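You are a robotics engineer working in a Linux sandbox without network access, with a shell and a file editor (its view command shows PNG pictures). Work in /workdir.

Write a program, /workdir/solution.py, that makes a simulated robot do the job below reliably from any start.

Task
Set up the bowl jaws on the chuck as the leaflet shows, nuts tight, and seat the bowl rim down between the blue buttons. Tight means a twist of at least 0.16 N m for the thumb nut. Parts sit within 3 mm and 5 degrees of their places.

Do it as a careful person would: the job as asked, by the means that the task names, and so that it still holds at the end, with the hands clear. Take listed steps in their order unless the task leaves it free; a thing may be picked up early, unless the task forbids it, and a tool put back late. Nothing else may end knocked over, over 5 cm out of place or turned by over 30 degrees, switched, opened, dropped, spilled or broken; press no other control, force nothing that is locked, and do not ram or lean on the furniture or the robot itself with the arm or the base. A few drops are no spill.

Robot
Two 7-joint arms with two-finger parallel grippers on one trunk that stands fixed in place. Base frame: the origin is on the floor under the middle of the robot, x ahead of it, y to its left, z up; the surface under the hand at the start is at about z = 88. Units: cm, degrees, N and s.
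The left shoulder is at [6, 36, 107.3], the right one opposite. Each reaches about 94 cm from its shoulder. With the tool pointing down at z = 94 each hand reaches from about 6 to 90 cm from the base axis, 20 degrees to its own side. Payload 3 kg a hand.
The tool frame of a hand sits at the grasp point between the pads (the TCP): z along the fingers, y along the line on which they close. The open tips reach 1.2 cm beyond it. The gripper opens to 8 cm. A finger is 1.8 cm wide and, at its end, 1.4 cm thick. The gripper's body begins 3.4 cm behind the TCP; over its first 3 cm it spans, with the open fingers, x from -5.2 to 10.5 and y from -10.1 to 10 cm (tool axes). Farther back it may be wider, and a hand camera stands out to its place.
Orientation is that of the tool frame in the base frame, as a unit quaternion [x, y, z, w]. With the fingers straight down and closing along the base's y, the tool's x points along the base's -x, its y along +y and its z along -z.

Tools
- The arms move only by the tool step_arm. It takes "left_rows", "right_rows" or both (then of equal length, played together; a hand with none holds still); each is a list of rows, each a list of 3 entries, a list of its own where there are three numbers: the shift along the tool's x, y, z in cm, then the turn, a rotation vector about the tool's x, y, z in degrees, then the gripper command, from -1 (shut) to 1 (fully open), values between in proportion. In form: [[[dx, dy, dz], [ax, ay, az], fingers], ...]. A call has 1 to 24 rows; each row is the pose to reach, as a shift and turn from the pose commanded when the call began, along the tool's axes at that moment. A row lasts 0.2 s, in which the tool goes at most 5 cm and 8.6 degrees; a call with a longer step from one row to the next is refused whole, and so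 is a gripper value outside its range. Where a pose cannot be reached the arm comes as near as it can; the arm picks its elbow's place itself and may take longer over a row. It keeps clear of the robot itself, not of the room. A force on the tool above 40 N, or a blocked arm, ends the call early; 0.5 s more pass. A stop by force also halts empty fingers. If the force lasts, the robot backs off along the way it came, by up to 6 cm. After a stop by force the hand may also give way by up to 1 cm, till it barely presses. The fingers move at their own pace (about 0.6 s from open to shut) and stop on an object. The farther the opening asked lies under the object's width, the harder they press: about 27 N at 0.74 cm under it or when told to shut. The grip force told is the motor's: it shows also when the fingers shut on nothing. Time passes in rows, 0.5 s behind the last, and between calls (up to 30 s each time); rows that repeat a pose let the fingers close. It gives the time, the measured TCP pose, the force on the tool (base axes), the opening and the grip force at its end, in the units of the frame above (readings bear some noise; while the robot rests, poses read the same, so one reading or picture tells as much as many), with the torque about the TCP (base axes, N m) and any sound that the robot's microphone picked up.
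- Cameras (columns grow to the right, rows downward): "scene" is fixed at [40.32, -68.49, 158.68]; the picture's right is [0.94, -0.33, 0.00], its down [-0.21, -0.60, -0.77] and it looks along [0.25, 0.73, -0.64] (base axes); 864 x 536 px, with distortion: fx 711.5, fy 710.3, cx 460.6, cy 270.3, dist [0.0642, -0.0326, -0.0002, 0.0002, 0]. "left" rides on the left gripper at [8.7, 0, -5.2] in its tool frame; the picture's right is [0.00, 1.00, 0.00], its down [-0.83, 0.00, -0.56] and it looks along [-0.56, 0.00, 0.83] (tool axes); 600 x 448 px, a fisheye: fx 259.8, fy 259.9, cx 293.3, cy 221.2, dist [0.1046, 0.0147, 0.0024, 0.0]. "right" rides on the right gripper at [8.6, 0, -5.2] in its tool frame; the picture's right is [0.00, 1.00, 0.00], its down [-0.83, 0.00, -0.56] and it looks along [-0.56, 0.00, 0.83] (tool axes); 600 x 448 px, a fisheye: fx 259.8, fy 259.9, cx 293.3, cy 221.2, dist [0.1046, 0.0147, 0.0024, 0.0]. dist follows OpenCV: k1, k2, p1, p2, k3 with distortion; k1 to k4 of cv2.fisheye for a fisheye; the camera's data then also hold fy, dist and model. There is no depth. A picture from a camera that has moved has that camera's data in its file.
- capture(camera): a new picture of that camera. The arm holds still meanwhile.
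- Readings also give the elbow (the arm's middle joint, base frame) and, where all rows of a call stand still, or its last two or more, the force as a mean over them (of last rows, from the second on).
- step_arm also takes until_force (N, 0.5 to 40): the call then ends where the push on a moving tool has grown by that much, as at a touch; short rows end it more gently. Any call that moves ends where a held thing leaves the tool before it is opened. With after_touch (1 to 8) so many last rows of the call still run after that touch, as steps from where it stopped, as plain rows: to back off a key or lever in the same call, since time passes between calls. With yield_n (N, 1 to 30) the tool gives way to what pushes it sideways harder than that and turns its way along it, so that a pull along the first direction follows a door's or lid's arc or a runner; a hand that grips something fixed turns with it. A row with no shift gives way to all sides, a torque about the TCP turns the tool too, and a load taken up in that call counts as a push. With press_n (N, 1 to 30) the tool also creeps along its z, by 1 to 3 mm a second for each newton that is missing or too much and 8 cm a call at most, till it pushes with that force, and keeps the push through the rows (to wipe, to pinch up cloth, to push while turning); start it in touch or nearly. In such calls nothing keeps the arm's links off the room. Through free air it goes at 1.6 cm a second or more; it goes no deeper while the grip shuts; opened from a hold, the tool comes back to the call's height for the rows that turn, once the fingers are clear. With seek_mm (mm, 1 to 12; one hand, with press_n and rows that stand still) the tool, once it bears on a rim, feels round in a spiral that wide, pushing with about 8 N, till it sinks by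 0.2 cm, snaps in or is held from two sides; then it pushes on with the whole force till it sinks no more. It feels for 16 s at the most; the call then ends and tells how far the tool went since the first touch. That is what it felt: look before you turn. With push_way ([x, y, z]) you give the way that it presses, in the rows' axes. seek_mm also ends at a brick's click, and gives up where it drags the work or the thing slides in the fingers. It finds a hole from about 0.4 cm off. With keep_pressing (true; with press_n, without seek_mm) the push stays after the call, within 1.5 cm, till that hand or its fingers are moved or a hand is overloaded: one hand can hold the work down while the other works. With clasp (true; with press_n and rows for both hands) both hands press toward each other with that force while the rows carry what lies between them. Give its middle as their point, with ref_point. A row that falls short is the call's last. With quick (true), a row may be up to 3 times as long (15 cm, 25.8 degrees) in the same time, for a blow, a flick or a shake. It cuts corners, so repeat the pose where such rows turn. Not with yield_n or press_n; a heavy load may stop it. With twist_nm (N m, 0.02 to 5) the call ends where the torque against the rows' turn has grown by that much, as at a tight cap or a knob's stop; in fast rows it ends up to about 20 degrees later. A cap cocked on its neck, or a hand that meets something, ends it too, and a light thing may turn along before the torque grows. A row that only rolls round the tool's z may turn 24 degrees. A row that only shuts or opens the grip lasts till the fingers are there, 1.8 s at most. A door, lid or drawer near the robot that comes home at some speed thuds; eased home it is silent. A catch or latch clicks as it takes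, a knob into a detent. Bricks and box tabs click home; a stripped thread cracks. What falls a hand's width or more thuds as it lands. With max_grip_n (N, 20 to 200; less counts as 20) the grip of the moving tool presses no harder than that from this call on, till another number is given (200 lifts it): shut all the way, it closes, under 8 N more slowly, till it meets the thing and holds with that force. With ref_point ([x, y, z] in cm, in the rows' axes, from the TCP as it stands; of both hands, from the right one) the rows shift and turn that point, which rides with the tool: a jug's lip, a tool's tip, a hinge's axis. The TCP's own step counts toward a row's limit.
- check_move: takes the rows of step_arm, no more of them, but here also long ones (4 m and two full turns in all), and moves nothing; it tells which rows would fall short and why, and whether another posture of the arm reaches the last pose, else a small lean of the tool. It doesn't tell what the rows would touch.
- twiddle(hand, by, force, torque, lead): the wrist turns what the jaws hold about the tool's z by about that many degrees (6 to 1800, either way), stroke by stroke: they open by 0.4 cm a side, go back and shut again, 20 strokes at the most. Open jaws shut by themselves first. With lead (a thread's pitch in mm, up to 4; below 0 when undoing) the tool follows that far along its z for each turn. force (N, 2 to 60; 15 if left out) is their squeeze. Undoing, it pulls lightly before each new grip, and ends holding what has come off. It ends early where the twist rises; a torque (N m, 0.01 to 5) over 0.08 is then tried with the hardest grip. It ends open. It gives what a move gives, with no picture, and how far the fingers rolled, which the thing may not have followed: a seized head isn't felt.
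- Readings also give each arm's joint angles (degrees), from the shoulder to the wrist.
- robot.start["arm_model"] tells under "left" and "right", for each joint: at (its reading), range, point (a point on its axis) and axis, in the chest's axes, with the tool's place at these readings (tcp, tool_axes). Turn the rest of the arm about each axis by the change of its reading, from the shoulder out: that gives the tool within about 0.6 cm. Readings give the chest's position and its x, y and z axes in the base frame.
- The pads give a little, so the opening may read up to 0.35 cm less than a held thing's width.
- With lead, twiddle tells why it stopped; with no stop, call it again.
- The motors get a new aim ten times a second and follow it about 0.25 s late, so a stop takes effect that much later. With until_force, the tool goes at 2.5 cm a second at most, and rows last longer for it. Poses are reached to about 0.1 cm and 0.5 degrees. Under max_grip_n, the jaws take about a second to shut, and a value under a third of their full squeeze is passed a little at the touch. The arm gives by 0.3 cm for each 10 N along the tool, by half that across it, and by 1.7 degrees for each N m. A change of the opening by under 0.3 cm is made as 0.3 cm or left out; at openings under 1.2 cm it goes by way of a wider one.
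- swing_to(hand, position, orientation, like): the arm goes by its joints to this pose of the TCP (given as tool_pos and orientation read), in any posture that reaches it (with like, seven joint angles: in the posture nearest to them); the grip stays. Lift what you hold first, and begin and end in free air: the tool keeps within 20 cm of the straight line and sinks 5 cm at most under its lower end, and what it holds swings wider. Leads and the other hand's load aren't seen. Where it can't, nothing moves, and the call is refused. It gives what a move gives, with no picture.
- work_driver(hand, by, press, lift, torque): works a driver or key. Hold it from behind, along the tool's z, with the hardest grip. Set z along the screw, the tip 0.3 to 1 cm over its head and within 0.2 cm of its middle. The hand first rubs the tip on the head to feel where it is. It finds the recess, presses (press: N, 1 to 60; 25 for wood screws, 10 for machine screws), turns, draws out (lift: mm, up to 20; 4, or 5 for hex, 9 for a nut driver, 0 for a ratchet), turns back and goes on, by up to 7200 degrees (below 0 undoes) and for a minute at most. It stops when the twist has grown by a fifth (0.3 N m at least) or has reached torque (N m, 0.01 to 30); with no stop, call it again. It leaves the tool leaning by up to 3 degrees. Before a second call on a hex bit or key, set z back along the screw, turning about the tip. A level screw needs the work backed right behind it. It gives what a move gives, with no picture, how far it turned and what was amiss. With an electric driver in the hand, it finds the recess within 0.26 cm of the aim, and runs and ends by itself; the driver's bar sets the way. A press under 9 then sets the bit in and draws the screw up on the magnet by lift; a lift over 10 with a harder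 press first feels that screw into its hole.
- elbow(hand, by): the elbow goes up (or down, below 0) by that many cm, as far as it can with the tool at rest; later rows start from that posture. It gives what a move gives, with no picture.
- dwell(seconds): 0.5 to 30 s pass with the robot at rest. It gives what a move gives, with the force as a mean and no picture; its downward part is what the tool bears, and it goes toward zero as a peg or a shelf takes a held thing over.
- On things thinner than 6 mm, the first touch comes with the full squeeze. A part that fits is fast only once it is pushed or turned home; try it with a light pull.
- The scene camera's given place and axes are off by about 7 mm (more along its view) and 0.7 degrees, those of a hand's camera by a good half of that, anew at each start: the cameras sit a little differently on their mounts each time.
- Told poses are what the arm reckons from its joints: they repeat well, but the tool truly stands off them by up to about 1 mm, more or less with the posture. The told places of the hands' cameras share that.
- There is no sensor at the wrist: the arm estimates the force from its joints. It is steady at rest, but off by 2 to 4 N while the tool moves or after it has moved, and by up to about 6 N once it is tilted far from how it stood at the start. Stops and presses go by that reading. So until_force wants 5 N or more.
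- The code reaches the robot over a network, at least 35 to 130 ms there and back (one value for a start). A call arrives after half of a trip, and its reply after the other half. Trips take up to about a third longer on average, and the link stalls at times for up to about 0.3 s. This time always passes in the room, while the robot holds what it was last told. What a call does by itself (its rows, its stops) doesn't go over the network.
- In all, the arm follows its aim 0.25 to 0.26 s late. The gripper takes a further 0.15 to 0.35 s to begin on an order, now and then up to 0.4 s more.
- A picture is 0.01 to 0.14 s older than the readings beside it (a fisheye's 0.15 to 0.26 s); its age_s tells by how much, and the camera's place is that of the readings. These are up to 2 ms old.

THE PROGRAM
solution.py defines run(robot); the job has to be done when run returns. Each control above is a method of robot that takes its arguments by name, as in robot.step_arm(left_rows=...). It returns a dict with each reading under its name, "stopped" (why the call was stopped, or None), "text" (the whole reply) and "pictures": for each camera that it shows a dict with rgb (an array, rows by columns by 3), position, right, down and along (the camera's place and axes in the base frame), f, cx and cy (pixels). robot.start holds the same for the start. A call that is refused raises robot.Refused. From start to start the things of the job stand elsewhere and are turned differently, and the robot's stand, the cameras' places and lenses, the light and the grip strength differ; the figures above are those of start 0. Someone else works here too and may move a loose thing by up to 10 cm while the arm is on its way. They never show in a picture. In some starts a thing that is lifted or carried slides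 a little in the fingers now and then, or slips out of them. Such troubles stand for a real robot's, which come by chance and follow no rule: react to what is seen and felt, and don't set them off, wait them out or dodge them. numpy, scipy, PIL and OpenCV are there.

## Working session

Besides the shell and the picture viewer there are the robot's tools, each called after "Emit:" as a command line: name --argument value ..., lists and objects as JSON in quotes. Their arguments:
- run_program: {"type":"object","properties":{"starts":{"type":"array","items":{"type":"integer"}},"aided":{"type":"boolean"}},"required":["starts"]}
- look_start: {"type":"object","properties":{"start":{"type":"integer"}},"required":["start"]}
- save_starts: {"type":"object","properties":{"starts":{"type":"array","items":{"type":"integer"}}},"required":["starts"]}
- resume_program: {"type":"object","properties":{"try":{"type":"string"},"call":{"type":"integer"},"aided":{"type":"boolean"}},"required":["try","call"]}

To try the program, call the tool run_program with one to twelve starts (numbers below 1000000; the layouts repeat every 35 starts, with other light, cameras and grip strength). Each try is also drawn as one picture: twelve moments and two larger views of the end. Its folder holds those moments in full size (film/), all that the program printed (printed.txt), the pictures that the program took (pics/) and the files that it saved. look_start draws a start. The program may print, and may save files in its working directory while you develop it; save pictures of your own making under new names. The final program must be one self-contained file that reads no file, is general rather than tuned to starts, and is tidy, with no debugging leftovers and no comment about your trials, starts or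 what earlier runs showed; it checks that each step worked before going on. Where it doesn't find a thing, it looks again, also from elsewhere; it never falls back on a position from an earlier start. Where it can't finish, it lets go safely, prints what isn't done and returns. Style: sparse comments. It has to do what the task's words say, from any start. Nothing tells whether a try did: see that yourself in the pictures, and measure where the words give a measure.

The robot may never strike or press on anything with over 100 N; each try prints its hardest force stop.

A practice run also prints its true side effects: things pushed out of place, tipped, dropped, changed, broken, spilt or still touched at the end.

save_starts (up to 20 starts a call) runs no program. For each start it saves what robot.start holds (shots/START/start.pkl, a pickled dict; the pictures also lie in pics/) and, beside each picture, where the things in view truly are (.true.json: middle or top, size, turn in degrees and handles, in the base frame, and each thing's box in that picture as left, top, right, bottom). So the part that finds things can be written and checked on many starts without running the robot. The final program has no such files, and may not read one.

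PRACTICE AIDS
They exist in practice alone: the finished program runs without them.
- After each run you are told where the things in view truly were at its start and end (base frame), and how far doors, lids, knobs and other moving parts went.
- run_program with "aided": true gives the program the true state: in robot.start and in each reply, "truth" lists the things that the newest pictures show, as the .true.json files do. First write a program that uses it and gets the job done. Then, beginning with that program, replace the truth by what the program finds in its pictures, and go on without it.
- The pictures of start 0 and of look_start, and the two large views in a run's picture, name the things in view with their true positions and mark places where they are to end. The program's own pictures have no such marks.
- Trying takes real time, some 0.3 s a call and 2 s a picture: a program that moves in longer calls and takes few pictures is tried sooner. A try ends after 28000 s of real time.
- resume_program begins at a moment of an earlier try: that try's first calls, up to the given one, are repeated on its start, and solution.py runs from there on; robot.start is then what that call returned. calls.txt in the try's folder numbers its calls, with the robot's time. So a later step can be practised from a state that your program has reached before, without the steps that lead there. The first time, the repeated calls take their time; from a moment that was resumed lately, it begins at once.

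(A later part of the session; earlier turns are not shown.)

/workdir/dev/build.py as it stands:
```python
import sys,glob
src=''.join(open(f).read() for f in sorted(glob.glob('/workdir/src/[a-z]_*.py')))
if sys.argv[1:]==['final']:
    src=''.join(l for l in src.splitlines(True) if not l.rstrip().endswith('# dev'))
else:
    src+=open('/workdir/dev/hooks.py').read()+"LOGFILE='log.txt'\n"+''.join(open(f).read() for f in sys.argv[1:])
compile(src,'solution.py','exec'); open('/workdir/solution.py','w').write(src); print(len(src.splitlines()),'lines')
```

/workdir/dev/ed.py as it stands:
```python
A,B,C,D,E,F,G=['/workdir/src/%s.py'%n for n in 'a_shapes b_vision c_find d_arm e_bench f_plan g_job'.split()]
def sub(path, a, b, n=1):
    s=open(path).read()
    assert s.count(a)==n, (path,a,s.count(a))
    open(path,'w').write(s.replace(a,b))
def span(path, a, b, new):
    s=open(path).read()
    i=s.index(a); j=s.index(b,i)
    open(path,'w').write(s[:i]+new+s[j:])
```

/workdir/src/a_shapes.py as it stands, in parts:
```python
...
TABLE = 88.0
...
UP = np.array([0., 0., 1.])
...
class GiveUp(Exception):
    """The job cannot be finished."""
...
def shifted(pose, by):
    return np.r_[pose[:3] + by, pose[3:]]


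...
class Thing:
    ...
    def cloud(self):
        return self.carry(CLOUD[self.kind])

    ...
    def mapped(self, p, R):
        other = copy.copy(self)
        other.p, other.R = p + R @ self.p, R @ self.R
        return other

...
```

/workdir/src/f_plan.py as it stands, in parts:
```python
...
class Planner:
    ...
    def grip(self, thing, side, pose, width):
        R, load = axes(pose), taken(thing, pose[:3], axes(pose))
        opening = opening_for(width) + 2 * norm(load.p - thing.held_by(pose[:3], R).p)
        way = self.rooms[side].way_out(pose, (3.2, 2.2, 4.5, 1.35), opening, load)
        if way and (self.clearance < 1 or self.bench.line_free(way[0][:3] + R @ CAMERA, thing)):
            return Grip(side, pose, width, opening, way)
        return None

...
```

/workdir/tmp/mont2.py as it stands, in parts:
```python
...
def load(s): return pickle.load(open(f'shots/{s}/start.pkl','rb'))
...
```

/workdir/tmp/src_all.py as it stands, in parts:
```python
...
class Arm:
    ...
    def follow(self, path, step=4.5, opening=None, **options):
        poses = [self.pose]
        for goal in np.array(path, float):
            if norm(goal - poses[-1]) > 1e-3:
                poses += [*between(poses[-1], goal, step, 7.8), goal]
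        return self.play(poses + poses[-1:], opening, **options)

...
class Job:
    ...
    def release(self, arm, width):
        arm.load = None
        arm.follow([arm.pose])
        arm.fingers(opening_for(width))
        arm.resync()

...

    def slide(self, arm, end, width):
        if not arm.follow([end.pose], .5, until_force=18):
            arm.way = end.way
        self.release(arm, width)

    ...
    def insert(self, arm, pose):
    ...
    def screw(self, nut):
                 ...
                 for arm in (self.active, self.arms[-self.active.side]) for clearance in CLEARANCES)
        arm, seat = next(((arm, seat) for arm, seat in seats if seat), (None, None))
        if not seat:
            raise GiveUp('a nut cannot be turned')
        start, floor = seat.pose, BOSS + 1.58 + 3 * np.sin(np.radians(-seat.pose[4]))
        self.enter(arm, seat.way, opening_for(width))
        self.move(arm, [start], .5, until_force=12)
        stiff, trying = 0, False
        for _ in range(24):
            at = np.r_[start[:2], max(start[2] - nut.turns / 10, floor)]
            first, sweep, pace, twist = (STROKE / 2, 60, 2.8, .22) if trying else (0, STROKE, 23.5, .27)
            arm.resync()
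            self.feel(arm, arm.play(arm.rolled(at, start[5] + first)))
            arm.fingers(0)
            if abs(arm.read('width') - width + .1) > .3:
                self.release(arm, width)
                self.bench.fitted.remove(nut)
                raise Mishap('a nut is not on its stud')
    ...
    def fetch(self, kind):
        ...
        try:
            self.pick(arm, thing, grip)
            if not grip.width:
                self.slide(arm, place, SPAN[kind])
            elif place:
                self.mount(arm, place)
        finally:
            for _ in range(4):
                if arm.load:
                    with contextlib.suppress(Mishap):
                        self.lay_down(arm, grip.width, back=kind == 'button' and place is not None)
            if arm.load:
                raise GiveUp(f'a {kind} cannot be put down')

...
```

```bash
cd /workdir && cat > tmp/e1.py <<'EOF'
import sys; sys.path.insert(0,'dev')
from ed import *
sub(G,"""    def slide(self, arm, end, width):""","""    def let_go(self, arm, width):
        \"\"\"Lowers the held thing onto whatever lies beneath it.\"\"\"
        depth = arm.load.mapped(*arm.tool).cloud[:, 2].min() - TABLE
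        arm.way = [arm.pose]
        arm.follow([shifted(arm.pose, -depth * UP)], .5, until_force=7)
        self.release(arm, width)

    def slide(self, arm, end, width):""")
sub(G,"""            if arm.load:
                raise GiveUp(f'a {kind} cannot be put down')
""","""            if arm.load:
                self.let_go(arm, grip.width)
""")
sub(G,"for _ in range(24):\n            at = np.r_[start","for _ in range(24):\n            at = np.r_[start")
open(G,'a').write('')
EOF
python tmp/e1.py && python dev/build.py && cat src/a_shapes.py | head -120
```

```text
1472 lines
"""Fits four jaws, four thumb nuts, eight buttons and the bowl to the chuck, in the leaflet's order.

Lengths are in cm and angles in degrees. A hand pose is (x, y, z, yaw, tilt, roll): at yaw 0 the
camera is on the robot's side, and a positive tilt leans the fingers toward the camera.
"""
import contextlib
import copy
import itertools
from collections import namedtuple

import cv2
import numpy as np
from scipy.optimize import least_squares
from scipy.spatial import cKDTree
from scipy.spatial.transform import Rotation

TABLE = 88.0
RACK = TABLE + 1.5
SLIDE = TABLE + 8.9
PLATE = SLIDE + 0.8
BOSS = SLIDE + 2.0
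STUD_TIP = SLIDE + 3.5
STUD_R, HOLE_R, JAW_R = 4.3, 8.6, 11.4
COUNT = {'jaw': 4, 'nut': 4, 'button': 8, 'bowl': 1}
UP = np.array([0., 0., 1.])
norm = np.linalg.norm
rng = np.random.default_rng(0)


class Mishap(Exception):
    """A step failed and can be tried anew."""


class GiveUp(Exception):
    """The job cannot be finished."""


def turn(vector):
    return Rotation.from_rotvec(vector, degrees=True).as_matrix()


def spin_of(R):
    return Rotation.from_matrix(R).as_rotvec(degrees=True)


def polar(r, angle, z=0.):
    return np.array([r * np.cos(np.radians(angle)), r * np.sin(np.radians(angle)), z])


def bearing(v):
    return np.degrees(np.arctan2(v[1], v[0]))


def wrap(angle):
    return (angle + 180) % 360 - 180


def axes(pose):
    angles = np.asarray(pose, float)[..., 3:] + [0, 180, 0]
    return Rotation.from_euler('ZYZ', angles, degrees=True).as_matrix()


def shifted(pose, by):
    return np.r_[pose[:3] + by, pose[3:]]


# Shapes. An edge sample is a point, its tangent and the direction from which it can be seen.

def circle(r, z, n, at=(0, 0, 0), span=(0, 360)):
    angles = span[0] + (span[1] - span[0]) * (np.arange(n) + .5) / n
    return np.array([np.r_[polar(r, a, z) + at, polar(1, a + 90), UP] for a in angles])


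def prism(corners, low, high, step=.45):
    corners, out = np.array(corners, float)[:, :2], []
    for a, b in zip(corners, np.roll(corners, -1, 0)):
        n = max(1, round(norm(b - a) / step))
        t = np.r_[(b - a) / norm(b - a), 0]
        for k in (np.arange(n) + .5) / n:
            p = a + (b - a) * k
            out += [np.r_[p, high, t, UP], np.r_[p, low, t, np.cross(t, UP)]]
    return np.array(out)


def slab(corners, low, high, step=.6):
    outline = np.array(corners, np.float32)[:, :2].copy()
    grid = itertools.product(*(np.arange(a, b, step) for a, b in zip(outline.min(0), outline.max(0))))
    inside = [p for p in grid if cv2.pointPolygonTest(outline, (float(p[0]), float(p[1])), False) > 0]
    return np.vstack([prism(corners, low, high)[:, :3]] + [[*p, z] for p in inside for z in (low, high)])


def turned(profile, step, at=(0, 0, 0)):
    profile, out = np.array(profile, float), []
    for a, b in zip(profile, profile[1:]):
        for r, z in np.linspace(a, b, int(norm(b - a) / step) + 2)[:-1]:
            out.append(circle(r, z, int(2 * np.pi * r / step) + 1, at)[:, :3])
    return np.vstack(out + [circle(*profile[-1], 8, at)[:, :3]])


def rectangle(x0, x1, half):
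    return [(x0, -half), (x1, -half), (x1, half), (x0, half)]


def fourfold(samples):
    return np.vstack([(samples.reshape(-1, 3) @ turn(UP * a).T).reshape(samples.shape) for a in (0, 90, 180, 270)])


SECTOR = [(1.2, -.92)] + [polar(JAW_R, a)[:2] for a in np.linspace(-44, 44, 19)] + [(1.2, .92)]
RUNNER = prism(rectangle(1.2, 7.5, 1.1), 7.82, 8.74)
PROFILE = {
    'nut': [(1.0, 0), (1.08, .08), (1.08, 1.1), (1.0, 1.18)],
    'button': [(.79, 0), (.87, .08), (.87, 1.44), (.61, 1.83)],
    'bowl': [(7.6, 0), (7.66, .6), (7.62, 1.5), (7.42, 2.5), (7.03, 3.5), (6.23, 4.5), (5.15, 5.3), (3.9, 5.85)],
}
FOOT = [(2.5, 6.15), (2.5, 7.2), (0, 7.2)]
PEG = [(0, -.7), (.3, -.7), (.3, 0)]
RINGS = {kind: np.vstack([circle(r, z, 36)[:, :3] for r, z in p]) for kind, p in PROFILE.items()}
EDGES = {
    'jaw': np.vstack([prism(SECTOR, 0, .8), prism(rectangle(1.32, 5.46, 1.), .8, 2., .3)]
                     + [circle(.32, 2., 10, (x, 0, 0)) for x in (2.1, STUD_R)]
```

Emit:
run_program --starts '[73,74,75,77,82,84,86,87,89,90]'

```text
start 73: the program ran to its end; ended at 2748 s after 1250 calls; force stops 0; side effects: none; picture: runs/026_start73/film.png
truly, at the start (base frame, cm): flat jaw middle [61.3, 46.4, 89.0], turned -80.0 degrees; flat jaw middle [58.1, 27.3, 89.0], turned -2.0 degrees; flat jaw middle [81.6, 45.3, 89.0], turned -95.0 degrees; flat jaw middle [88.9, 32.2, 89.0], turned -87.0 degrees; jaw button middle [56.4, 0.3, 90.0], turned 176.0 degrees; jaw button middle [56.0, -4.5, 90.0], turned 176.0 degrees; jaw button middle [55.7, -9.2, 90.0], turned 176.0 degrees; jaw button middle [55.4, -14.0, 90.0], turned 176.0 degrees; jaw button middle [61.1, 0.0, 90.0], turned 176.0 degrees; jaw button middle [60.8, -4.8, 90.0], turned 176.0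 degrees; jaw button middle [60.5, -9.6, 90.0], turned 176.0 degrees; jaw button middle [60.1, -14.4, 90.0], turned 176.0 degrees; upturned cherry bowl middle [75.9, -8.8, 91.6], turned -174.0 degrees; thumb nut middle [63.3, -27.1, 88.6], turned -172.0 degrees; thumb nut middle [64.6, -22.2, 88.6], turned 163.0 degrees; thumb nut middle [74.2, -24.5, 88.6], turned 154.0 degrees
truly, at the end (base frame, cm): flat jaw middle [70.7, 16.2, 97.9], turned 88.0 degrees; flat jaw middle [76.9, 10.0, 97.9], turned 0.0 degrees; flat jaw middle [70.7, 3.6, 97.9], turned -90.0 degrees; flat jaw middle [64.3, 9.9, 97.9], turned -179.0 degrees; jaw button middle [56.4, 0.3, 90.0], turned 176.0 degrees; jaw button middle [56.0, -4.5, 90.0], turned 176.0 degrees; jaw button middle [55.7, -9.2, 90.0], turned 176.0 degrees; jaw button middle [55.4, -14.0, 90.0], turned 176.0 degrees; jaw button middle [61.1, 0.0, 90.0], turned 176.0 degrees; jaw button middle [60.8, -4.8, 90.0], turned 176.0 degrees; jaw button middle [60.5, -9.6, 90.0], turned 176.0 degrees; jaw button middle [60.1, -14.4, 90.0], turned 176.0 degrees; upturned cherry bowl middle [75.9, -8.8, 91.6], turned -174.0 degrees; thumb nut middle [70.6, 5.7, 99.5], turned -1.0 degrees; thumb nut middle [66.3, 10.0, 99.5], turned -23.0 degrees; thumb nut middle [74.9, 10.0, 99.5], turned 174.0 degrees
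Stopped: too many tries. Not fitted: 1 x nut, 8 x button, 1 x bowl

start 74: the program ran to its end; ended at 263 s after 120 calls; force stops 0; side effects: none; picture: runs/026_start74/film.png
truly, at the start (base frame, cm): flat jaw middle [61.8, 42.7, 89.0], turned -91.0 degrees; flat jaw middle [61.2, 27.0, 89.0], turned -91.0 degrees; flat jaw middle [87.7, 41.1, 89.0], turned -100.0 degrees; flat jaw middle [79.3, 26.8, 89.0], turned -84.0 degrees; jaw button middle [57.0, -15.6, 90.0], turned -180.0 degrees; jaw button middle [57.0, -20.4, 90.0], turned -180.0 degrees; jaw button middle [57.1, -25.2, 90.0], turned -180.0 degrees; jaw button middle [57.1, -30.0, 90.0], turned -180.0 degrees; jaw button middle [61.8, -15.6, 90.0], turned -180.0 degrees; jaw button middle [61.8, -20.4, 90.0], turned -180.0 degrees; jaw button middle [61.9, -25.2, 90.0], turned -180.0 degrees; jaw button middle [61.9, -30.0, 90.0], turned -180.0 degrees; upturned cherry bowl middle [75.7, -15.0, 91.6], turned 18.0 degrees; thumb nut middle [68.4, -30.1, 88.6], turned 175.0 degrees; thumb nut middle [76.7, -37.7, 88.6], turned 156.0 degrees; thumb nut middle [72.8, -29.7, 88.6], turned -165.0 degrees
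truly, at the end (base frame, cm): flat jaw middle [70.6, 11.3, 97.9], turned 89.0 degrees; flat jaw middle [76.9, 5.0, 97.9], turned 1.0 degrees; flat jaw middle [87.7, 41.1, 89.0], turned -100.0 degrees; flat jaw middle [70.6, -1.3, 97.9], turned -90.0 degrees; jaw button middle [57.0, -15.6, 90.0], turned -180.0 degrees; jaw button middle [57.0, -20.4, 90.0], turned -180.0 degrees; jaw button middle [57.1, -25.2, 90.0], turned -180.0 degrees; jaw button middle [57.1, -30.0, 90.0], turned -180.0 degrees; jaw button middle [61.8, -15.6, 90.0], turned -180.0 degrees; jaw button middle [61.8, -20.4, 90.0], turned -180.0 degrees; jaw button middle [61.9, -25.2, 90.0], turned -180.0 degrees; jaw button middle [61.9, -30.0, 90.0], turned -180.0 degrees; upturned cherry bowl middle [75.7, -15.0, 91.6], turned 18.0 degrees; thumb nut middle [68.4, -30.1, 88.6], turned 175.0 degrees; thumb nut middle [76.7, -37.7, 88.6], turned 156.0 degrees; thumb nut middle [72.8, -29.7, 88.6], turned -165.0 degrees
Stopped: too many tries. Not fitted: 1 x jaw, 4 x nut, 8 x button, 1 x bowl

start 75: the program ran to its end; ended at 1311 s after 638 calls; force stops 0; side effects: none; picture: runs/026_start75/film.png
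truly, at the start (base frame, cm): flat jaw middle [60.8, 40.1, 89.0], turned -91.0 degrees; flat jaw middle [62.7, 20.2, 89.0], turned -91.0 degrees; flat jaw middle [85.9, 41.7, 89.0], turned -84.0 degrees; flat jaw middle [87.5, 27.7, 89.0], turned 96.0 degrees; jaw button middle [56.7, -5.6, 90.0], turned 172.0 degrees; jaw button middle [56.0, -10.4, 90.0], turned 172.0 degrees; jaw button middle [55.4, -15.1, 90.0], turned 172.0 degrees; jaw button middle [54.7, -19.9, 90.0], turned 172.0 degrees; jaw button middle [61.5, -6.3, 90.0], turned 172.0 degrees; jaw button middle [60.8, -11.1, 90.0], turned 172.0 degrees; jaw button middle [60.1, -15.8, 90.0], turned 172.0 degrees; jaw button middle [59.4, -20.6, 90.0], turned 172.0 degrees; upturned cherry bowl middle [75.9, -13.6, 91.6], turned 173.0 degrees; thumb nut middle [78.8, -25.8, 88.6], turned -180.0 degrees; thumb nut middle [60.2, -28.5, 88.6], turned -3.0 degrees; thumb nut middle [64.9, -29.0, 88.6], turned -165.0 degrees
truly, at the end (base frame, cm): flat jaw middle [76.9, 5.0, 97.9], turned -1.0 degrees; flat jaw middle [70.7, 11.3, 97.9], turned 90.0 degrees; flat jaw middle [70.6, -1.3, 97.9], turned -90.0 degrees; flat jaw middle [64.3, 5.0, 97.9], turned 179.0 degrees; jaw button middle [62.6, 1.8, 98.2], turned -179.0 degrees; jaw button middle [62.7, 8.3, 98.2], turned -138.0 degrees; jaw button middle [67.4, 13.0, 98.2], turned -154.0 degrees; jaw button middle [73.9, 12.9, 98.2], turned -122.0 degrees; jaw button middle [67.3, -3.0, 98.2], turned -146.0 degrees; jaw button middle [73.9, -3.1, 98.2], turned -157.0 degrees; jaw button middle [78.5, 1.6, 98.2], turned -158.0 degrees; jaw button middle [78.6, 8.2, 98.2], turned -139.0 degrees; upturned cherry bowl middle [70.6, 4.8, 101.3],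 turned -180.0 degrees
Jaws, nuts, buttons and bowl are in place.

start 77: the program ran to its end; ended at 1232 s after 601 calls; force stops 0; side effects: none; picture: runs/026_start77/film.png
truly, at the start (base frame, cm): flat jaw middle [62.7, 42.4, 89.0], turned -87.0 degrees; flat jaw middle [62.5, 23.0, 89.0], turned -57.0 degrees; flat jaw middle [81.8, 40.3, 89.0], turned -92.0 degrees; flat jaw middle [85.2, 25.2, 89.0], turned -88.0 degrees; jaw button middle [57.7, -8.1, 90.0], turned -173.0 degrees; jaw button middle [58.3, -12.8, 90.0], turned -173.0 degrees; jaw button middle [58.9, -17.6, 90.0], turned -173.0 degrees; jaw button middle [59.5, -22.3, 90.0], turned -173.0 degrees; jaw button middle [62.5, -7.5, 90.0], turned -173.0 degrees; jaw button middle [63.1, -12.2, 90.0], turned -173.0 degrees; jaw button middle [63.7, -17.0, 90.0], turned -173.0 degrees; jaw button middle [64.3, -21.7, 90.0], turned -173.0 degrees; upturned cherry bowl middle [76.0, -17.4, 91.6], turned 179.0 degrees; thumb nut middle [70.0, -35.8, 88.6], turned -145.0 degrees; thumb nut middle [64.0, -32.0, 88.6], turned 148.0 degrees; thumb nut middle [90.9, -29.1, 88.6], turned -177.0 degrees
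truly, at the end (base frame, cm): flat jaw middle [70.6, 11.3, 97.9], turned 89.0 degrees; flat jaw middle [76.9, 5.0, 97.9], turned 0.0 degrees; flat jaw middle [70.6, -1.4, 97.9], turned -89.0 degrees; flat jaw middle [64.3, 5.0, 97.9], turned -180.0 degrees; jaw button middle [62.6, 1.7, 98.2], turned -173.0 degrees; jaw button middle [62.6, 8.2, 98.2], turned -132.0 degrees; jaw button middle [67.3, 13.0, 98.2], turned -138.0 degrees; jaw button middle [73.9, 12.9, 98.2], turned -106.0 degrees; jaw button middle [67.3, -3.0, 98.2], turned -148.0 degrees; jaw button middle [73.9, -3.0, 98.2], turned -171.0 degrees; jaw button middle [78.5, 1.6, 98.2], turned -152.0 degrees; jaw button middle [78.6, 8.2, 98.2], turned 178.0 degrees; upturned cherry bowl middle [70.7, 5.0, 101.3], turned -163.0 degrees
Jaws, nuts, buttons and bowl are in place.

start 82: the program ran to its end; ended at 1300 s after 629 calls; force stops 0; side effects: none; picture: runs/026_start82/film.png
truly, at the start (base frame, cm): flat jaw middle [64.3, 39.0, 89.0], turned -92.0 degrees; flat jaw middle [62.9, 21.5, 89.0], turned -102.0 degrees; flat jaw middle [83.9, 42.7, 89.0], turned -91.0 degrees; flat jaw middle [83.8, 29.4, 89.0], turned -91.0 degrees; jaw button middle [54.9, -10.8, 90.0], turned -177.0 degrees; jaw button middle [55.2, -15.5, 90.0], turned -177.0 degrees; jaw button middle [55.5, -20.3, 90.0], turned -177.0 degrees; jaw button middle [55.7, -25.1, 90.0], turned -177.0 degrees; jaw button middle [59.7, -10.5, 90.0], turned -177.0 degrees; jaw button middle [60.0, -15.3, 90.0], turned -177.0 degrees; jaw button middle [60.3, -20.1, 90.0], turned -177.0 degrees; jaw button middle [60.5, -24.8, 90.0], turned -177.0 degrees; upturned cherry bowl middle [76.8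, -18.3, 91.6], turned -177.0 degrees; thumb nut middle [61.1, -35.2, 88.6], turned -161.0 degrees; thumb nut middle [73.4, -36.1, 88.6], turned 163.0 degrees; thumb nut middle [81.7, -35.4, 88.6], turned -157.0 degrees
truly, at the end (base frame, cm): flat jaw middle [70.6, 11.3, 97.9], turned 89.0 degrees; flat jaw middle [76.9, 5.0, 97.9], turned 1.0 degrees; flat jaw middle [64.3, 5.0, 97.9], turned -180.0 degrees; flat jaw middle [70.6, -1.3, 97.9], turned -89.0 degrees; jaw button middle [62.7, 1.7, 98.2], turned -146.0 degrees; jaw button middle [62.6, 8.3, 98.2], turned -148.0 degrees; jaw button middle [67.3, 13.0, 98.2], turned -142.0 degrees; jaw button middle [73.9, 12.9, 98.2], turned -110.0 degrees; jaw button middle [67.3, -3.0, 98.2], turned 176.0 degrees; jaw button middle [73.9, -3.0, 98.2], turned 43.0 degrees; jaw button middle [78.6, 1.8, 98.2], turned -147.0 degrees; jaw button middle [78.5, 8.3, 98.2], turned -158.0 degrees; upturned cherry bowl middle [70.6, 4.9, 101.3], turned -69.0 degrees
Jaws, nuts, buttons and bowl are in place.

start 84: the program ran to its end; ended at 1336 s after 621 calls; force stops 0; side effects: none; picture: runs/026_start84/film.png
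truly, at the start (base frame, cm): flat jaw middle [63.1, 41.9, 89.0], turned -96.0 degrees; flat jaw middle [62.2, 26.3, 89.0], turned -115.0 degrees; flat jaw middle [90.6, 41.8, 89.0], turned -91.0 degrees; flat jaw middle [82.8, 25.9, 89.0], turned -95.0 degrees; jaw button middle [60.0, -6.7, 90.0], turned 171.0 degrees; jaw button middle [59.3, -11.4, 90.0], turned 171.0 degrees; jaw button middle [58.5, -16.2, 90.0], turned 171.0 degrees; jaw button middle [57.8, -20.9, 90.0], turned 171.0 degrees; jaw button middle [64.7, -7.4, 90.0], turned 171.0 degrees; jaw button middle [64.0, -12.1, 90.0], turned 171.0 degrees; jaw button middle [63.3, -16.9, 90.0], turned 171.0 degrees; jaw button middle [62.6, -21.6, 90.0], turned 171.0 degrees; upturned cherry bowl middle [77.1, -19.0, 91.6], turned -180.0 degrees; thumb nut middle [67.1, -35.5, 88.6], turned -40.0 degrees; thumb nut middle [60.7, -34.4, 88.6], turned -149.0 degrees; thumb nut middle [66.9, -30.3, 88.6], turned 162.0 degrees
truly, at the end (base frame, cm): flat jaw middle [70.6, 11.3, 97.9], turned 90.0 degrees; flat jaw middle [76.9, 5.0, 97.9], turned 1.0 degrees; flat jaw middle [64.3, 5.0, 97.9], turned 180.0 degrees; flat jaw middle [70.7, -1.3, 97.9], turned -90.0 degrees; jaw button middle [62.7, 1.7, 98.2], turned -150.0 degrees; jaw button middle [62.7, 8.3, 98.2], turned -146.0 degrees; jaw button middle [67.3, 13.0, 98.2], turned -164.0 degrees; jaw button middle [73.9, 12.9, 98.2], turned -122.0 degrees; jaw button middle [67.4, -2.9, 98.2], turned -156.0 degrees; jaw button middle [74.0, -2.9, 98.2], turned 143.0 degrees; jaw button middle [78.6, 1.7, 98.2], turned -165.0 degrees; jaw button middle [78.6, 8.4, 98.2], turned -179.0 degrees; upturned cherry bowl middle [70.7, 4.9, 101.3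], turned -69.0 degrees
Jaws, nuts, buttons and bowl are in place.

start 86: the program ran to its end; ended at 1275 s after 620 calls; force stops 0; side effects: none; picture: runs/026_start86/film.png
truly, at the start (base frame, cm): flat jaw middle [63.3, 36.4, 89.0], turned -85.0 degrees; flat jaw middle [62.8, 13.7, 89.0], turned -78.0 degrees; flat jaw middle [84.4, 36.8, 89.0], turned -90.0 degrees; flat jaw middle [87.9, 19.2, 89.0], turned -104.0 degrees; jaw button middle [56.0, -13.5, 90.0], turned -166.0 degrees; jaw button middle [57.2, -18.2, 90.0], turned -166.0 degrees; jaw button middle [58.4, -22.8, 90.0], turned -166.0 degrees; jaw button middle [59.6, -27.5, 90.0], turned -166.0 degrees; jaw button middle [60.7, -12.3, 90.0], turned -166.0 degrees; jaw button middle [61.9, -17.0, 90.0], turned -166.0 degrees; jaw button middle [63.1, -21.6, 90.0], turned -166.0 degrees; jaw button middle [64.3, -26.3, 90.0], turned -166.0 degrees; upturned cherry bowl middle [77.0, -21.1, 91.6], turned 179.0 degrees; thumb nut middle [56.6, -33.5, 88.6], turned -167.0 degrees; thumb nut middle [57.8, -39.2, 88.6], turned 10.0 degrees; thumb nut middle [77.7, -36.9, 88.6], turned -154.0 degrees
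truly, at the end (base frame, cm): flat jaw middle [70.6, -6.3, 97.9], turned -89.0 degrees; flat jaw middle [76.9, 0.0, 97.9], turned -1.0 degrees; flat jaw middle [70.6, 6.3, 97.9], turned 89.0 degrees; flat jaw middle [64.3, 0.0, 97.9], turned -180.0 degrees; jaw button middle [73.9, -7.9, 98.2], turned 158.0 degrees; jaw button middle [62.6, 3.2, 98.2], turned -126.0 degrees; jaw button middle [67.4, 7.9, 98.2], turned -136.0 degrees; jaw button middle [73.9, 7.9, 98.2], turned 4.0 degrees; jaw button middle [67.3, -8.0, 98.2], turned -126.0 degrees; jaw button middle [62.7, -3.3, 98.2], turned -161.0 degrees; jaw button middle [78.6, -3.4, 98.2], turned -51.0 degrees; jaw button middle [78.6, 3.3, 98.2], turned -15.0 degrees; upturned cherry bowl middle [70.6, 0.0, 101.3], turned -167.0 degrees; thumb nut middle [74.9, 0.0, 99.5], turned -10.0 degrees; thumb nut middle [70.6, -4.3, 99.5], turned 166.0 degrees; thumb nut middle [70.6, 4.3, 99.5], turned -7.0 degrees
Jaws, nuts, buttons and bowl are in place.

start 87: the program ran to its end; ended at 1418 s after 687 calls; force stops 0; side effects: none; picture: runs/026_start87/film.png
truly, at the start (base frame, cm): flat jaw middle [63.3, 38.7, 89.0], turned -92.0 degrees; flat jaw middle [64.2, 23.8, 89.0], turned -91.0 degrees; flat jaw middle [88.0, 40.6, 89.0], turned -99.0 degrees; flat jaw middle [90.4, 24.9, 89.0], turned -91.0 degrees; jaw button middle [55.4, -7.4, 90.0], turned -172.0 degrees; jaw button middle [56.1, -12.1, 90.0], turned -172.0 degrees; jaw button middle [56.7, -16.9, 90.0], turned -172.0 degrees; jaw button middle [57.4, -21.6, 90.0], turned -172.0 degrees; jaw button middle [60.2, -6.7, 90.0], turned -172.0 degrees; jaw button middle [60.8, -11.5, 90.0], turned -172.0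 degrees; jaw button middle [61.5, -16.2, 90.0], turned -172.0 degrees; jaw button middle [62.1, -21.0, 90.0], turned -172.0 degrees; upturned cherry bowl middle [74.9, -16.5, 91.6], turned 177.0 degrees; thumb nut middle [63.1, -33.6, 88.6], turned -162.0 degrees; thumb nut middle [61.4, -28.4, 88.6], turned 8.0 degrees; thumb nut middle [74.7, -32.7, 88.6], turned 165.0 degrees
truly, at the end (base frame, cm): flat jaw middle [76.9, 4.9, 97.9], turned 0.0 degrees; flat jaw middle [70.6, 11.3, 97.9], turned 90.0 degrees; flat jaw middle [70.6, -1.4, 97.9], turned -90.0 degrees; flat jaw middle [64.3, 5.0, 97.9], turned -180.0 degrees; jaw button middle [73.9, -3.0, 98.2], turned -150.0 degrees; jaw button middle [62.7, 8.3, 98.2], turned -132.0 degrees; jaw button middle [67.3, 12.9, 98.2], turned -137.0 degrees; jaw button middle [67.3, -3.0, 98.2], turned -104.0 degrees; jaw button middle [62.7, 1.7, 98.2], turned -164.0 degrees; jaw button middle [78.6, 1.6, 98.2], turned 78.0 degrees; jaw button middle [78.6, 8.2, 98.2], turned -153.0 degrees; upturned cherry bowl middle [70.6, 5.0, 101.3], turned -176.0 degrees
Jaws, nuts, buttons and bowl are in place.

start 89: the program ran to its end; ended at 1374 s after 667 calls; force stops 0; side effects: none; picture: runs/026_start89/film.png
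truly, at the start (base frame, cm): flat jaw middle [61.1, 40.4, 89.0], turned -92.0 degrees; flat jaw middle [62.3, 24.4, 89.0], turned 119.0 degrees; flat jaw middle [93.2, 39.2, 89.0], turned -90.0 degrees; flat jaw middle [82.6, 25.6, 89.0], turned -96.0 degrees; jaw button middle [59.9, -5.1, 90.0], turned 167.0 degrees; jaw button middle [58.9, -9.8, 90.0], turned 167.0 degrees; jaw button middle [57.8, -14.5, 90.0], turned 167.0 degrees; jaw button middle [56.7, -19.1, 90.0], turned 167.0 degrees; jaw button middle [64.6, -6.2, 90.0], turned 167.0 degrees; jaw button middle [63.5, -10.8, 90.0], turned 167.0 degrees; jaw button middle [62.5, -15.5, 90.0], turned 167.0 degrees; jaw button middle [61.4, -20.2, 90.0], turned 167.0 degrees; upturned cherry bowl middle [77.1, -19.0, 91.6], turned 180.0 degrees; thumb nut middle [55.2, -26.3, 88.6], turned -174.0 degrees; thumb nut middle [62.3, -30.1, 88.6], turned 152.0 degrees; thumb nut middle [66.6, -35.1, 88.6], turned -145.0 degrees
truly, at the end (base frame, cm): flat jaw middle [76.9, 5.0, 97.9], turned 1.0 degrees; flat jaw middle [70.6, 11.3, 97.9], turned 91.0 degrees; flat jaw middle [64.3, 5.0, 97.9], turned -180.0 degrees; flat jaw middle [70.5, -1.3, 97.9], turned -90.0 degrees; jaw button middle [62.7, 1.6, 98.2], turned -174.0 degrees; jaw button middle [62.7, 8.2, 98.2], turned -160.0 degrees; jaw button middle [67.2, 12.9, 98.2], turned -158.0 degrees; jaw button middle [73.8, 13.0, 98.2], turned -126.0 degrees; jaw button middle [67.2, -2.9, 98.2], turned -176.0 degrees; jaw button middle [73.8, -3.0, 98.2], turned 168.0 degrees; jaw button middle [78.6, 1.8, 98.2], turned 52.0 degrees; jaw button middle [78.5, 8.3, 98.2], turned -153.0 degrees; upturned cherry bowl middle [70.7, 4.9, 101.3], turned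 -72.0 degrees
truly, parts that move: top far drawer unit drawer slides from 0 (shut) to 445 (open) mm: 0 at the start, 0 to 0 on the way, 0 at the end
Jaws, nuts, buttons and bowl are in place.

start 90: the program ran to its end; ended at 1543 s after 733 calls; force stops 0; side effects: none; picture: runs/026_start90/film.png
truly, at the start (base frame, cm): flat jaw middle [63.0, 40.8, 89.0], turned -80.0 degrees; flat jaw middle [62.3, 24.8, 89.0], turned -68.0 degrees; flat jaw middle [91.9, 40.2, 89.0], turned -80.0 degrees; flat jaw middle [82.1, 26.4, 89.0], turned -90.0 degrees; jaw button middle [57.2, -13.1, 90.0], turned 178.0 degrees; jaw button middle [57.0, -17.9, 90.0], turned 178.0 degrees; jaw button middle [56.8, -22.7, 90.0], turned 178.0 degrees; jaw button middle [56.6, -27.5, 90.0], turned 178.0 degrees; jaw button middle [62.0, -13.3, 90.0], turned 178.0 degrees; jaw button middle [61.8, -18.1, 90.0], turned 178.0 degrees; jaw button middle [61.6, -22.8, 90.0], turned 178.0 degrees; jaw button middle [61.4, -27.6, 90.0], turned 178.0 degrees; upturned cherry bowl middle [76.4, -14.0, 91.6], turned 174.0 degrees; thumb nut middle [72.6, -36.7, 88.6], turned 155.0 degrees; thumb nut middle [63.6, -35.9, 88.6], turned -177.0 degrees; thumb nut middle [76.0, -31.2, 88.6], turned 70.0 degrees
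truly, at the end (base frame, cm): flat jaw middle [70.6, 11.3, 97.9], turned 90.0 degrees; flat jaw middle [76.9, 5.0, 97.9], turned 1.0 degrees; flat jaw middle [64.3, 5.0, 97.9], turned 180.0 degrees; flat jaw middle [70.6, -1.4, 97.9], turned -91.0 degrees; jaw button middle [62.6, 1.7, 98.2], turned -179.0 degrees; jaw button middle [62.7, 8.3, 98.2], turned -154.0 degrees; jaw button middle [67.3, 12.9, 98.2], turned -149.0 degrees; jaw button middle [67.2, -2.9, 98.2], turned -179.0 degrees; jaw button middle [73.8, -3.1, 98.2], turned -129.0 degrees; jaw button middle [78.6, 1.7, 98.2], turned -153.0 degrees; jaw button middle [78.6, 8.3, 98.2], turned -164.0 degrees; upturned cherry bowl middle [70.6, 5.0, 101.3], turned -179.0 degrees
Jaws, nuts, buttons and bowl are in place.
```

```bash
cd /workdir && python dev/sum.py 026 | cut -c1-900; cat dev/ev.sh; cat dev/lg.sh
```

```text
026_start73 ja> n10 n9 nu> n9 nu> [a nut does not run down its stud] [a nut does not run down its stud] [the arm fell short] [a nut does not run down its stud] [a nut does not run down its stud] [a nut does not run down its stud] [a nut does not run down its stud]
026_start74 [a jaw moved] [a jaw moved] [a jaw moved] [a jaw moved] [a jaw moved] [a jaw moved] [a jaw moved]
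026_start75 ja:d3.32 [a jaw moved] ja> ja> n9 n9 n9 n11 bu:d0.56 bu:d0.57 bu:d0.53 bu:d0.72 bu:hand(-0.34,0.2,0.3;0.86,0.96) bu:d0.59
026_start77 ja:d3.39 n9 n9 n9 nu> n9 bu:d0.52
026_start82 n9 n9 [a nut moved] n9 [a nut slipped] nu> n9 bu:hand(-0.23,0.21,11.0;0.79,0.86) bu:d0.58
026_start84 ja> n9 n9 n10 n9 bu:hand(-0.26,0.21,-2.7;0.9,0.97) bu:d0.44 bu:hand(-0.3,0.5,-0.1;0.84,0.95) bu:d0.54 [a bowl slipped]
026_start86 ja> n9 n9 nu:hand(0.01,0.33,-0.2;0.81,0.82) n9 nu> n9
026_start87 ja> ja> n9 n9 n9 nu> nu:hand(-0.19,0.27,-5.2;0.76,0.9) nu> [a nut slipped] nu> nuL90 n9
026_start89 [a jaw moved] ja> n12 n12 n13 n11 bu:hand(-0.09,-0.01,5.4;0.87,0.91)
026_start90 ja:d3.23 ja> n21 n10 n15 nuDRAG nu> n9 bu:d0.54
# usage: ev.sh dir from-pattern [width] -> events only
awk -v p="$2" '$0~p{n++} n>=1' runs/$1/log.txt | grep -E "^FETCH|MISHAP|depth|before grip|in hand|sits|stopped|out of reach" | sed -E "s/\{[^}]*\} //; s/J \[[^]]*\] //; s/yaw=[^ ]* //; s/lean=/L/; s/p=//; s/(left|right) joints allow[^]]*\]( \| )?//; s/stopped in row.*/STOP/; s/  +/ /g; s/\[ /[/g; s/ \]/]/g; s/before grip/bg/; s/ button / b /; s/^MISHAP/!!/" | cut -c1-${3:-120}
# usage: lg.sh dir width -> compact log without plain moves
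sed -E "s/'push_way': \[[^]]*\]//; s/(left|right) joints allow[^]]*\]( \| )?//; s/stops so far[^|]*(\| )?//; s/ +$//" runs/$1/log.txt | grep -vE "^    view|^    [lr] [0-9.]+ [0-9]+ .*\{\} .* w [0-9.]+$|^  found" | sed -E "s/  +/ /g" | cut -c1-${2:-190}
```

```bash
cd /workdir && sh dev/ev.sh 026_start74 FETCH 150 | tail -22; grep -n "found" runs/026_start74/log.txt | tail -12
```

```text
 sits jaw [70.69 5.11 96.84] L0.2 s=0.46 [0.09 0.01 -0.05]
FETCH jaw [88.74 47.38 88.] L0.0 s=0.43 1 [87.9 43.2 90.5 -100.6 34. 0.] to [66.32 5.11 98.3]
 bg jaw [88.74 47.38 88.] L0.0 s=0.00 [0. 0. 0.]
!! a jaw is not where it was
FETCH jaw [88.84 47.49 88.] L0.0 s=0.53 1 [88.1 43.3 90.5 -100.1 45. 0.] to [66.32 5.11 98.3]
 bg jaw [88.84 47.49 88.] L0.0 s=0.00 [0. 0. 0.]
!! a jaw is not where it was
FETCH jaw [88.89 47.48 88.] L0.0 s=0.53 1 [88.1 43.2 90.5 -100. 40. 0.] to [66.32 5.11 98.3]
 bg jaw [88.89 47.48 88.] L0.0 s=0.00 [0. 0. 0.]
!! a jaw is not where it was
FETCH jaw [88.84 47.5 88.] L0.0 s=0.53 1 [88.1 43.3 90.5 -100. 50. 0.] to [66.32 5.11 98.3]
 bg jaw [88.84 47.5 88.] L0.0 s=0.00 [0. 0. 0.]
!! a jaw is not where it was
FETCH jaw [88.85 47.5 88.] L0.0 s=0.53 1 [88.1 43.3 90.5 -100. 40. 0.] to [66.32 5.11 98.3]
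 bg jaw [88.85 47.5 88.] L0.0 s=0.00 [0. 0. 0.]
!! a jaw is not where it was
FETCH jaw [88.84 47.51 88.] L0.0 s=0.53 1 [88.1 43.3 90.5 -100.2 45. 0.] to [66.32 5.11 98.3]
 bg jaw [88.84 47.51 88.] L0.0 s=0.00 [0. 0. 0.]
!! a jaw is not where it was
FETCH jaw [88.83 47.48 88.] L0.0 s=0.52 1 [88.1 43.2 90.5 -100. 40. 0.] to [66.32 5.11 98.3]
 bg jaw [88.83 47.48 88.] L0.0 s=0.00 [0. 0. 0.]
!! a jaw is not where it was
46:  found button p=[ 61.84 -15.4   89.5 ] yaw=0.0 lean=0.0 s=0.89
47:  found button p=[ 57.04 -15.44  89.5 ] yaw=0.0 lean=0.0 s=0.89
48:  found nut p=[ 72.88 -29.53  88.  ] yaw=0.0 lean=0.0 s=0.87
49:  found nut p=[ 68.47 -29.95  88.  ] yaw=0.0 lean=0.0 s=0.86
50:  found nut p=[ 76.72 -37.53  88.  ] yaw=0.0 lean=0.0 s=0.85
51:  found nut p=[ 88.42 -30.09  88.  ] yaw=0.0 lean=0.0 s=0.82
130:  found jaw p=[88.84 47.49 88.  ] yaw=-100.1 lean=0.0 s=0.53
139:  found jaw p=[88.89 47.48 88.  ] yaw=-100.0 lean=0.0 s=0.53
149:  found jaw p=[88.84 47.5  88.  ] yaw=-100.0 lean=0.0 s=0.53
158:  found jaw p=[88.85 47.5  88.  ] yaw=-100.0 lean=0.0 s=0.53
167:  found jaw p=[88.84 47.51 88.  ] yaw=-100.2 lean=0.0 s=0.53
177:  found jaw p=[88.83 47.48 88.  ] yaw=-100.0 lean=0.0 s=0.52
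```

```bash
cd /workdir && awk '/FETCH nut/{n++} n>=4' runs/026_start73/log.txt | grep -E "FETCH|MISHAP|depth|before grip|in hand|sits|stroke" | sed -E "s/  +/ /g" | cut -c1-130 | head -60
```

```text
FETCH nut p=[56.81 24.12 88. ] yaw=-65.6 lean=0.0 s=0.00 1 [ 56.8 24.1 89.4 -30. 0. 0. ] to [74.99 10.02 99.5 ]
 before grip nut p=[56.79 24.12 88. ] yaw=-65.6 lean=0.0 s=0.89 [-0.02 0. 0. ]
 in hand [-0.02 -0.1 0.05] tilt -0.3 0.88 0.89
 depth -0.09
 stroke 0 290 0.03 1.99 False
 stroke 1 290 -0.01 2.11 False
 stroke 2 290 -0.01 1.99 False
 stroke 3 290 -0.04 1.99 False
 stroke 4 290 -0.02 2.11 False
 stroke 5 290 0.03 1.99 False
 stroke 6 288 -0.14 1.99 True
 stroke 7 152 -0.21 1.99 True
 stroke 8 152 -0.12 1.99 True
 stroke 9 153 -0.09 1.99 True
 sits nut p=[75.02 9.98 98.82] yaw=0.0 lean=0.0 s=0.83 [ 0.03 -0.04 -0.08]
FETCH nut p=[ 77.32 -32.12 88. ] yaw=0.0 lean=0.0 s=0.86 -1 [ 77.3 -32.1 89.4 20. 0. 0. ] to None
 before grip nut p=[ 77.31 -32.1 88. ] yaw=0.0 lean=0.0 s=0.92 [-0.01 0.02 0. ]
 in hand [ 0. 0.05 -0.03] tilt 0.5 0.89 0.89
FETCH nut p=[55.66 20.63 88. ] yaw=0.0 lean=0.0 s=0.87 1 [ 55.7 20.6 89.4 -40. 0. 0. ] to [70.69 14.33 99.5 ]
 before grip nut p=[55.65 20.58 88. ] yaw=0.0 lean=0.0 s=0.89 [-0. -0.05 0. ]
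 in hand [-0.02 -0.12 0.04] tilt -0.6 0.89 0.9
 depth -0.72
 stroke 0 290 0.12 2.08 False
 stroke 1 290 0.06 1.99 False
 stroke 2 290 0.02 2.11 False
 stroke 3 290 0.05 1.99 False
 stroke 4 290 0.04 2.11 False
 stroke 5 290 0.14 1.99 False
 stroke 6 290 -0.01 2.11 False
 stroke 7 189 0.12 2.11 True
 stroke 8 205 0.08 2.11 False
 stroke 9 290 0.04 1.99 False
 stroke 10 157 0.09 2.04 True
 stroke 11 205 0.09 2.1 False
 stroke 12 290 0.01 1.99 False
 stroke 13 205 -0.04 2.07 False
 stroke 14 290 0.07 2.02 False
 stroke 15 205 -0.15 1.99 False
 stroke 16 290 0.01 2.11 False
 stroke 17 205 0.0 1.99 False
 stroke 18 290 -0.02 2.11 False
 stroke 19 205 0.02 1.99 False
 stroke 20 290 -0.03 1.99 False
 stroke 21 205 -0.09 1.99 False
 stroke 22 290 -0.17 1.99 False
 stroke 23 180 0.05 1.98 True
MISHAP a nut does not run down its stud
 stroke 0 290 0.04 1.98 False
 stroke 1 205 -0.04 2.06 False
 stroke 2 290 0.1 2.06 False
 stroke 3 205 -0.08 1.99 False
 stroke 4 290 -0.17 2.11 False
 stroke 5 151 0.01 2.02 True
 stroke 6 205 -0.11 1.99 False
 stroke 7 290 -0.15 2.11 False
 stroke 8 205 -0.05 2.06 False
 stroke 9 290 -0.02 1.98 False
 stroke 10 205 -0.12 2.06 False
 stroke 11 290 0.16 1.99 False
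 stroke 12 156 0.12 2.04 True
```

```bash
cd /workdir && ls runs/026_start73/pics | tail -12; grep -n "depth -0.72" runs/026_start73/log.txt; n=$(grep -n "depth -0.72" runs/026_start73/log.txt | cut -d: -f1); sed -n "$((n-9)),$((n+14))p" runs/026_start73/log.txt | sed -E "s/'push_way': \[[^]]*\]//; s/(left|right) joints allow[^]]*\]( \| )?//; s/stops so far[^|]*(\| )?//; s/  +/ /g" | cut -c1-230
```

```text
428_right.json
428_right.png
432_right.json
432_right.png
438_right.json
438_right.png
443_left.json
443_left.png
447_left.json
447_left.png
455_left.json
455_left.png
545:  depth -0.72
 l 856.3 7 [ 55.65 20.58 92.62 -40. 0. 0. ] {} err [-0.01 -0.02 0.02] [-0.1 0. -0. ] F [1.9, 2.0, -1.9] J [ 27 8 -10 133 2 40 -24] w 2.08 
 l 859.4 12 [ 55.66 20.63 103.82 -40. 0. 0. ] {} err [-0.03 0.04 0.05] [-0. -0.1 -0. ] F [1.2, 1.5, -1.3] J [ 26 -3 -9 127 -1 56 -22] w 2.08 
 l 864.0 20 [ 70.7 14.37 103.86 -18.52 0. -100. ] {} err [-0.03 -0.03 0.11] [-0.1 0.1 -0.1] F [2.1, 1.9, -1.5] J [ 34 26 -20 88 9 67 95] w 2.08 
 l 865.5 4 [ 70.7 14.37 102.91 -18.52 0. -100. ] {} err [-0.04 -0.03 0.08] [-0.1 0.1 -0.1] F [1.7, 1.2, -2.3] J [ 34 27 -19 89 10 66 94] w 2.08 
 view 46 left
 in hand [-0.02 -0.12 0.04] tilt -0.6 0.89 0.9
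 l 867.6 7 [ 70.58 14.37 102.2 -18.52 0. -100. ] {'until_force': 12} err [0.05 0.05 0. ] [-0.1 -0.1 -0.1] F [1.8, 1.1, -1.3] J [ 34 27 -19 90 10 65 94] w 2.08 
 l 870.3 10 [ 70.58 14.37 102.2 -18.52 0. -100. ] {'press_n': 8, } err [ 0.07 0.03 -1.84] [-0.1 0.1 -0.1] F [0.2, 2.1, 7.3] J [ 34 28 -19 91 10 62 94] w 2.08 
 l 875.7 24 [ 70.88 14.33 100.36 -18.52 0. 72.42] {'press_n': 8, } err [-0.18 -0.14 -0.13] [-0.2 -0.2 0. ] F [-3.3, -0.2, 6.4] J [ 12 27 8 91 -4 62 -70] w 2.06 
 depth -0.72
 l 876.8 2 [ 70.7 14.19 100.23 -18.52 0. 72.45] {} err [0. 0. 0.] [0.1 0.2 0.2] F [-2.1, -0.6, 1.0] J [ 12 27 8 91 -4 62 -70] w 2.06 
 l 878.4 1 [ 70.7 14.19 100.23 -18.52 0. 72.45] {} err [-0.02 0. 0. ] [0.1 0.2 0. ] F [1.8, 0.8, -1.7] J [ 12 27 8 91 -5 62 -70] w 3.25 
 l 880.4 7 [ 70.68 14.19 102.91 -18.52 0. 72.45] {} err [ 0.13 0.13 -0.07] [-0.2 -0.2 0.2] F [1.9, 1.6, -2.0] J [ 11 26 9 89 -4 65 -70] w 3.25 
 l 885.9 24 [ 70.7 14.37 102.91 -18.52 0. -100. ] {} err [ 0.15 0.1 -0.01] [ 0.4 0.1 -0.1] F [2.4, 1.7, -1.4] J [ 30 26 -15 89 7 65 96] w 3.25 
 l 887.3 4 [ 70.7 14.37 103.86 -18.52 0. -100. ] {} err [ 0.14 0.09 -0.05] [0.4 0.1 0.2] F [3.4, 1.0, -1.7] J [ 30 26 -15 88 7 66 96] w 3.25 
 l 889.2 6 [ 70.69 14.33 103.82 -18.52 0. -100. ] {} err [ 0.15 0.13 -0.01] [0.4 0.1 0.2] F [3.3, 1.0, -1.7] J [ 30 26 -15 88 7 66 96] w 3.25 
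 l 890.6 4 [ 70.69 14.33 102.87 -18.52 0. -100. ] {} err [ 0.16 0.13 -0.04] [0.4 0.1 0.2] F [3.4, 2.1, -0.9] J [ 30 26 -15 89 7 65 96] w 3.25 
 l 892.6 7 [ 70.69 14.33 100.87 -18.52 0. -100. ] {'until_force': 12} err [ 0.18 0.15 -0.1 ] [0.4 0.1 0.2] F [4.3, 3.1, -1.0] J [ 30 27 -14 91 7 62 95] w 3.25 
 l 893.9 3 [ 70.69 14.33 100.87 -18.52 0. -100. ] {} err [0.01 0.01 0.04] [-0.3 -0.1 0.2] F [3.5, 3.2, -2.1] J [ 30 27 -14 90 7 64 96] w 3.25 
 l 894.9 1 [ 70.69 14.33 100.87 -18.52 0. -100. ] {} err [0.01 0.02 0.03] [-0.3 -0.1 0.2] F [3.5, 3.3, -2.0] J [ 30 28 -14 90 7 64 96] w 2.08 
 l 898.5 15 [ 70.69 14.33 100.79 -18.52 0. 190. ] {'twist_nm': 0.27} err [-0.03 -0.01 0.07] [ 0.1 -0.3 -0. ] F [0.2, 2.8, -1.9] J [ -4 30 28 90 -15 64 -181] w 2.08 
 stroke 0 290 0.12 2.08 False
 l 899.6 2 [ 70.69 14.33 100.79 -18.52 0. 190. ] {} err [-0.04 -0.03 0.07] [ 0.1 -0.3 -0.1] F [0.2, 2.9, -1.9] J [ -4 30 28 90 -15 64 -181] w 2.08 
 l 900.6 1 [ 70.69 14.33 100.79 -18.52 0. 190. ] {} err [-0.04 -0.03 0.07] [ 0.1 -0.3 -0.1] F [0.4, 2.6, -2.0] J [ -4 30 28 90 -15 64 -181] w 3.29 
```

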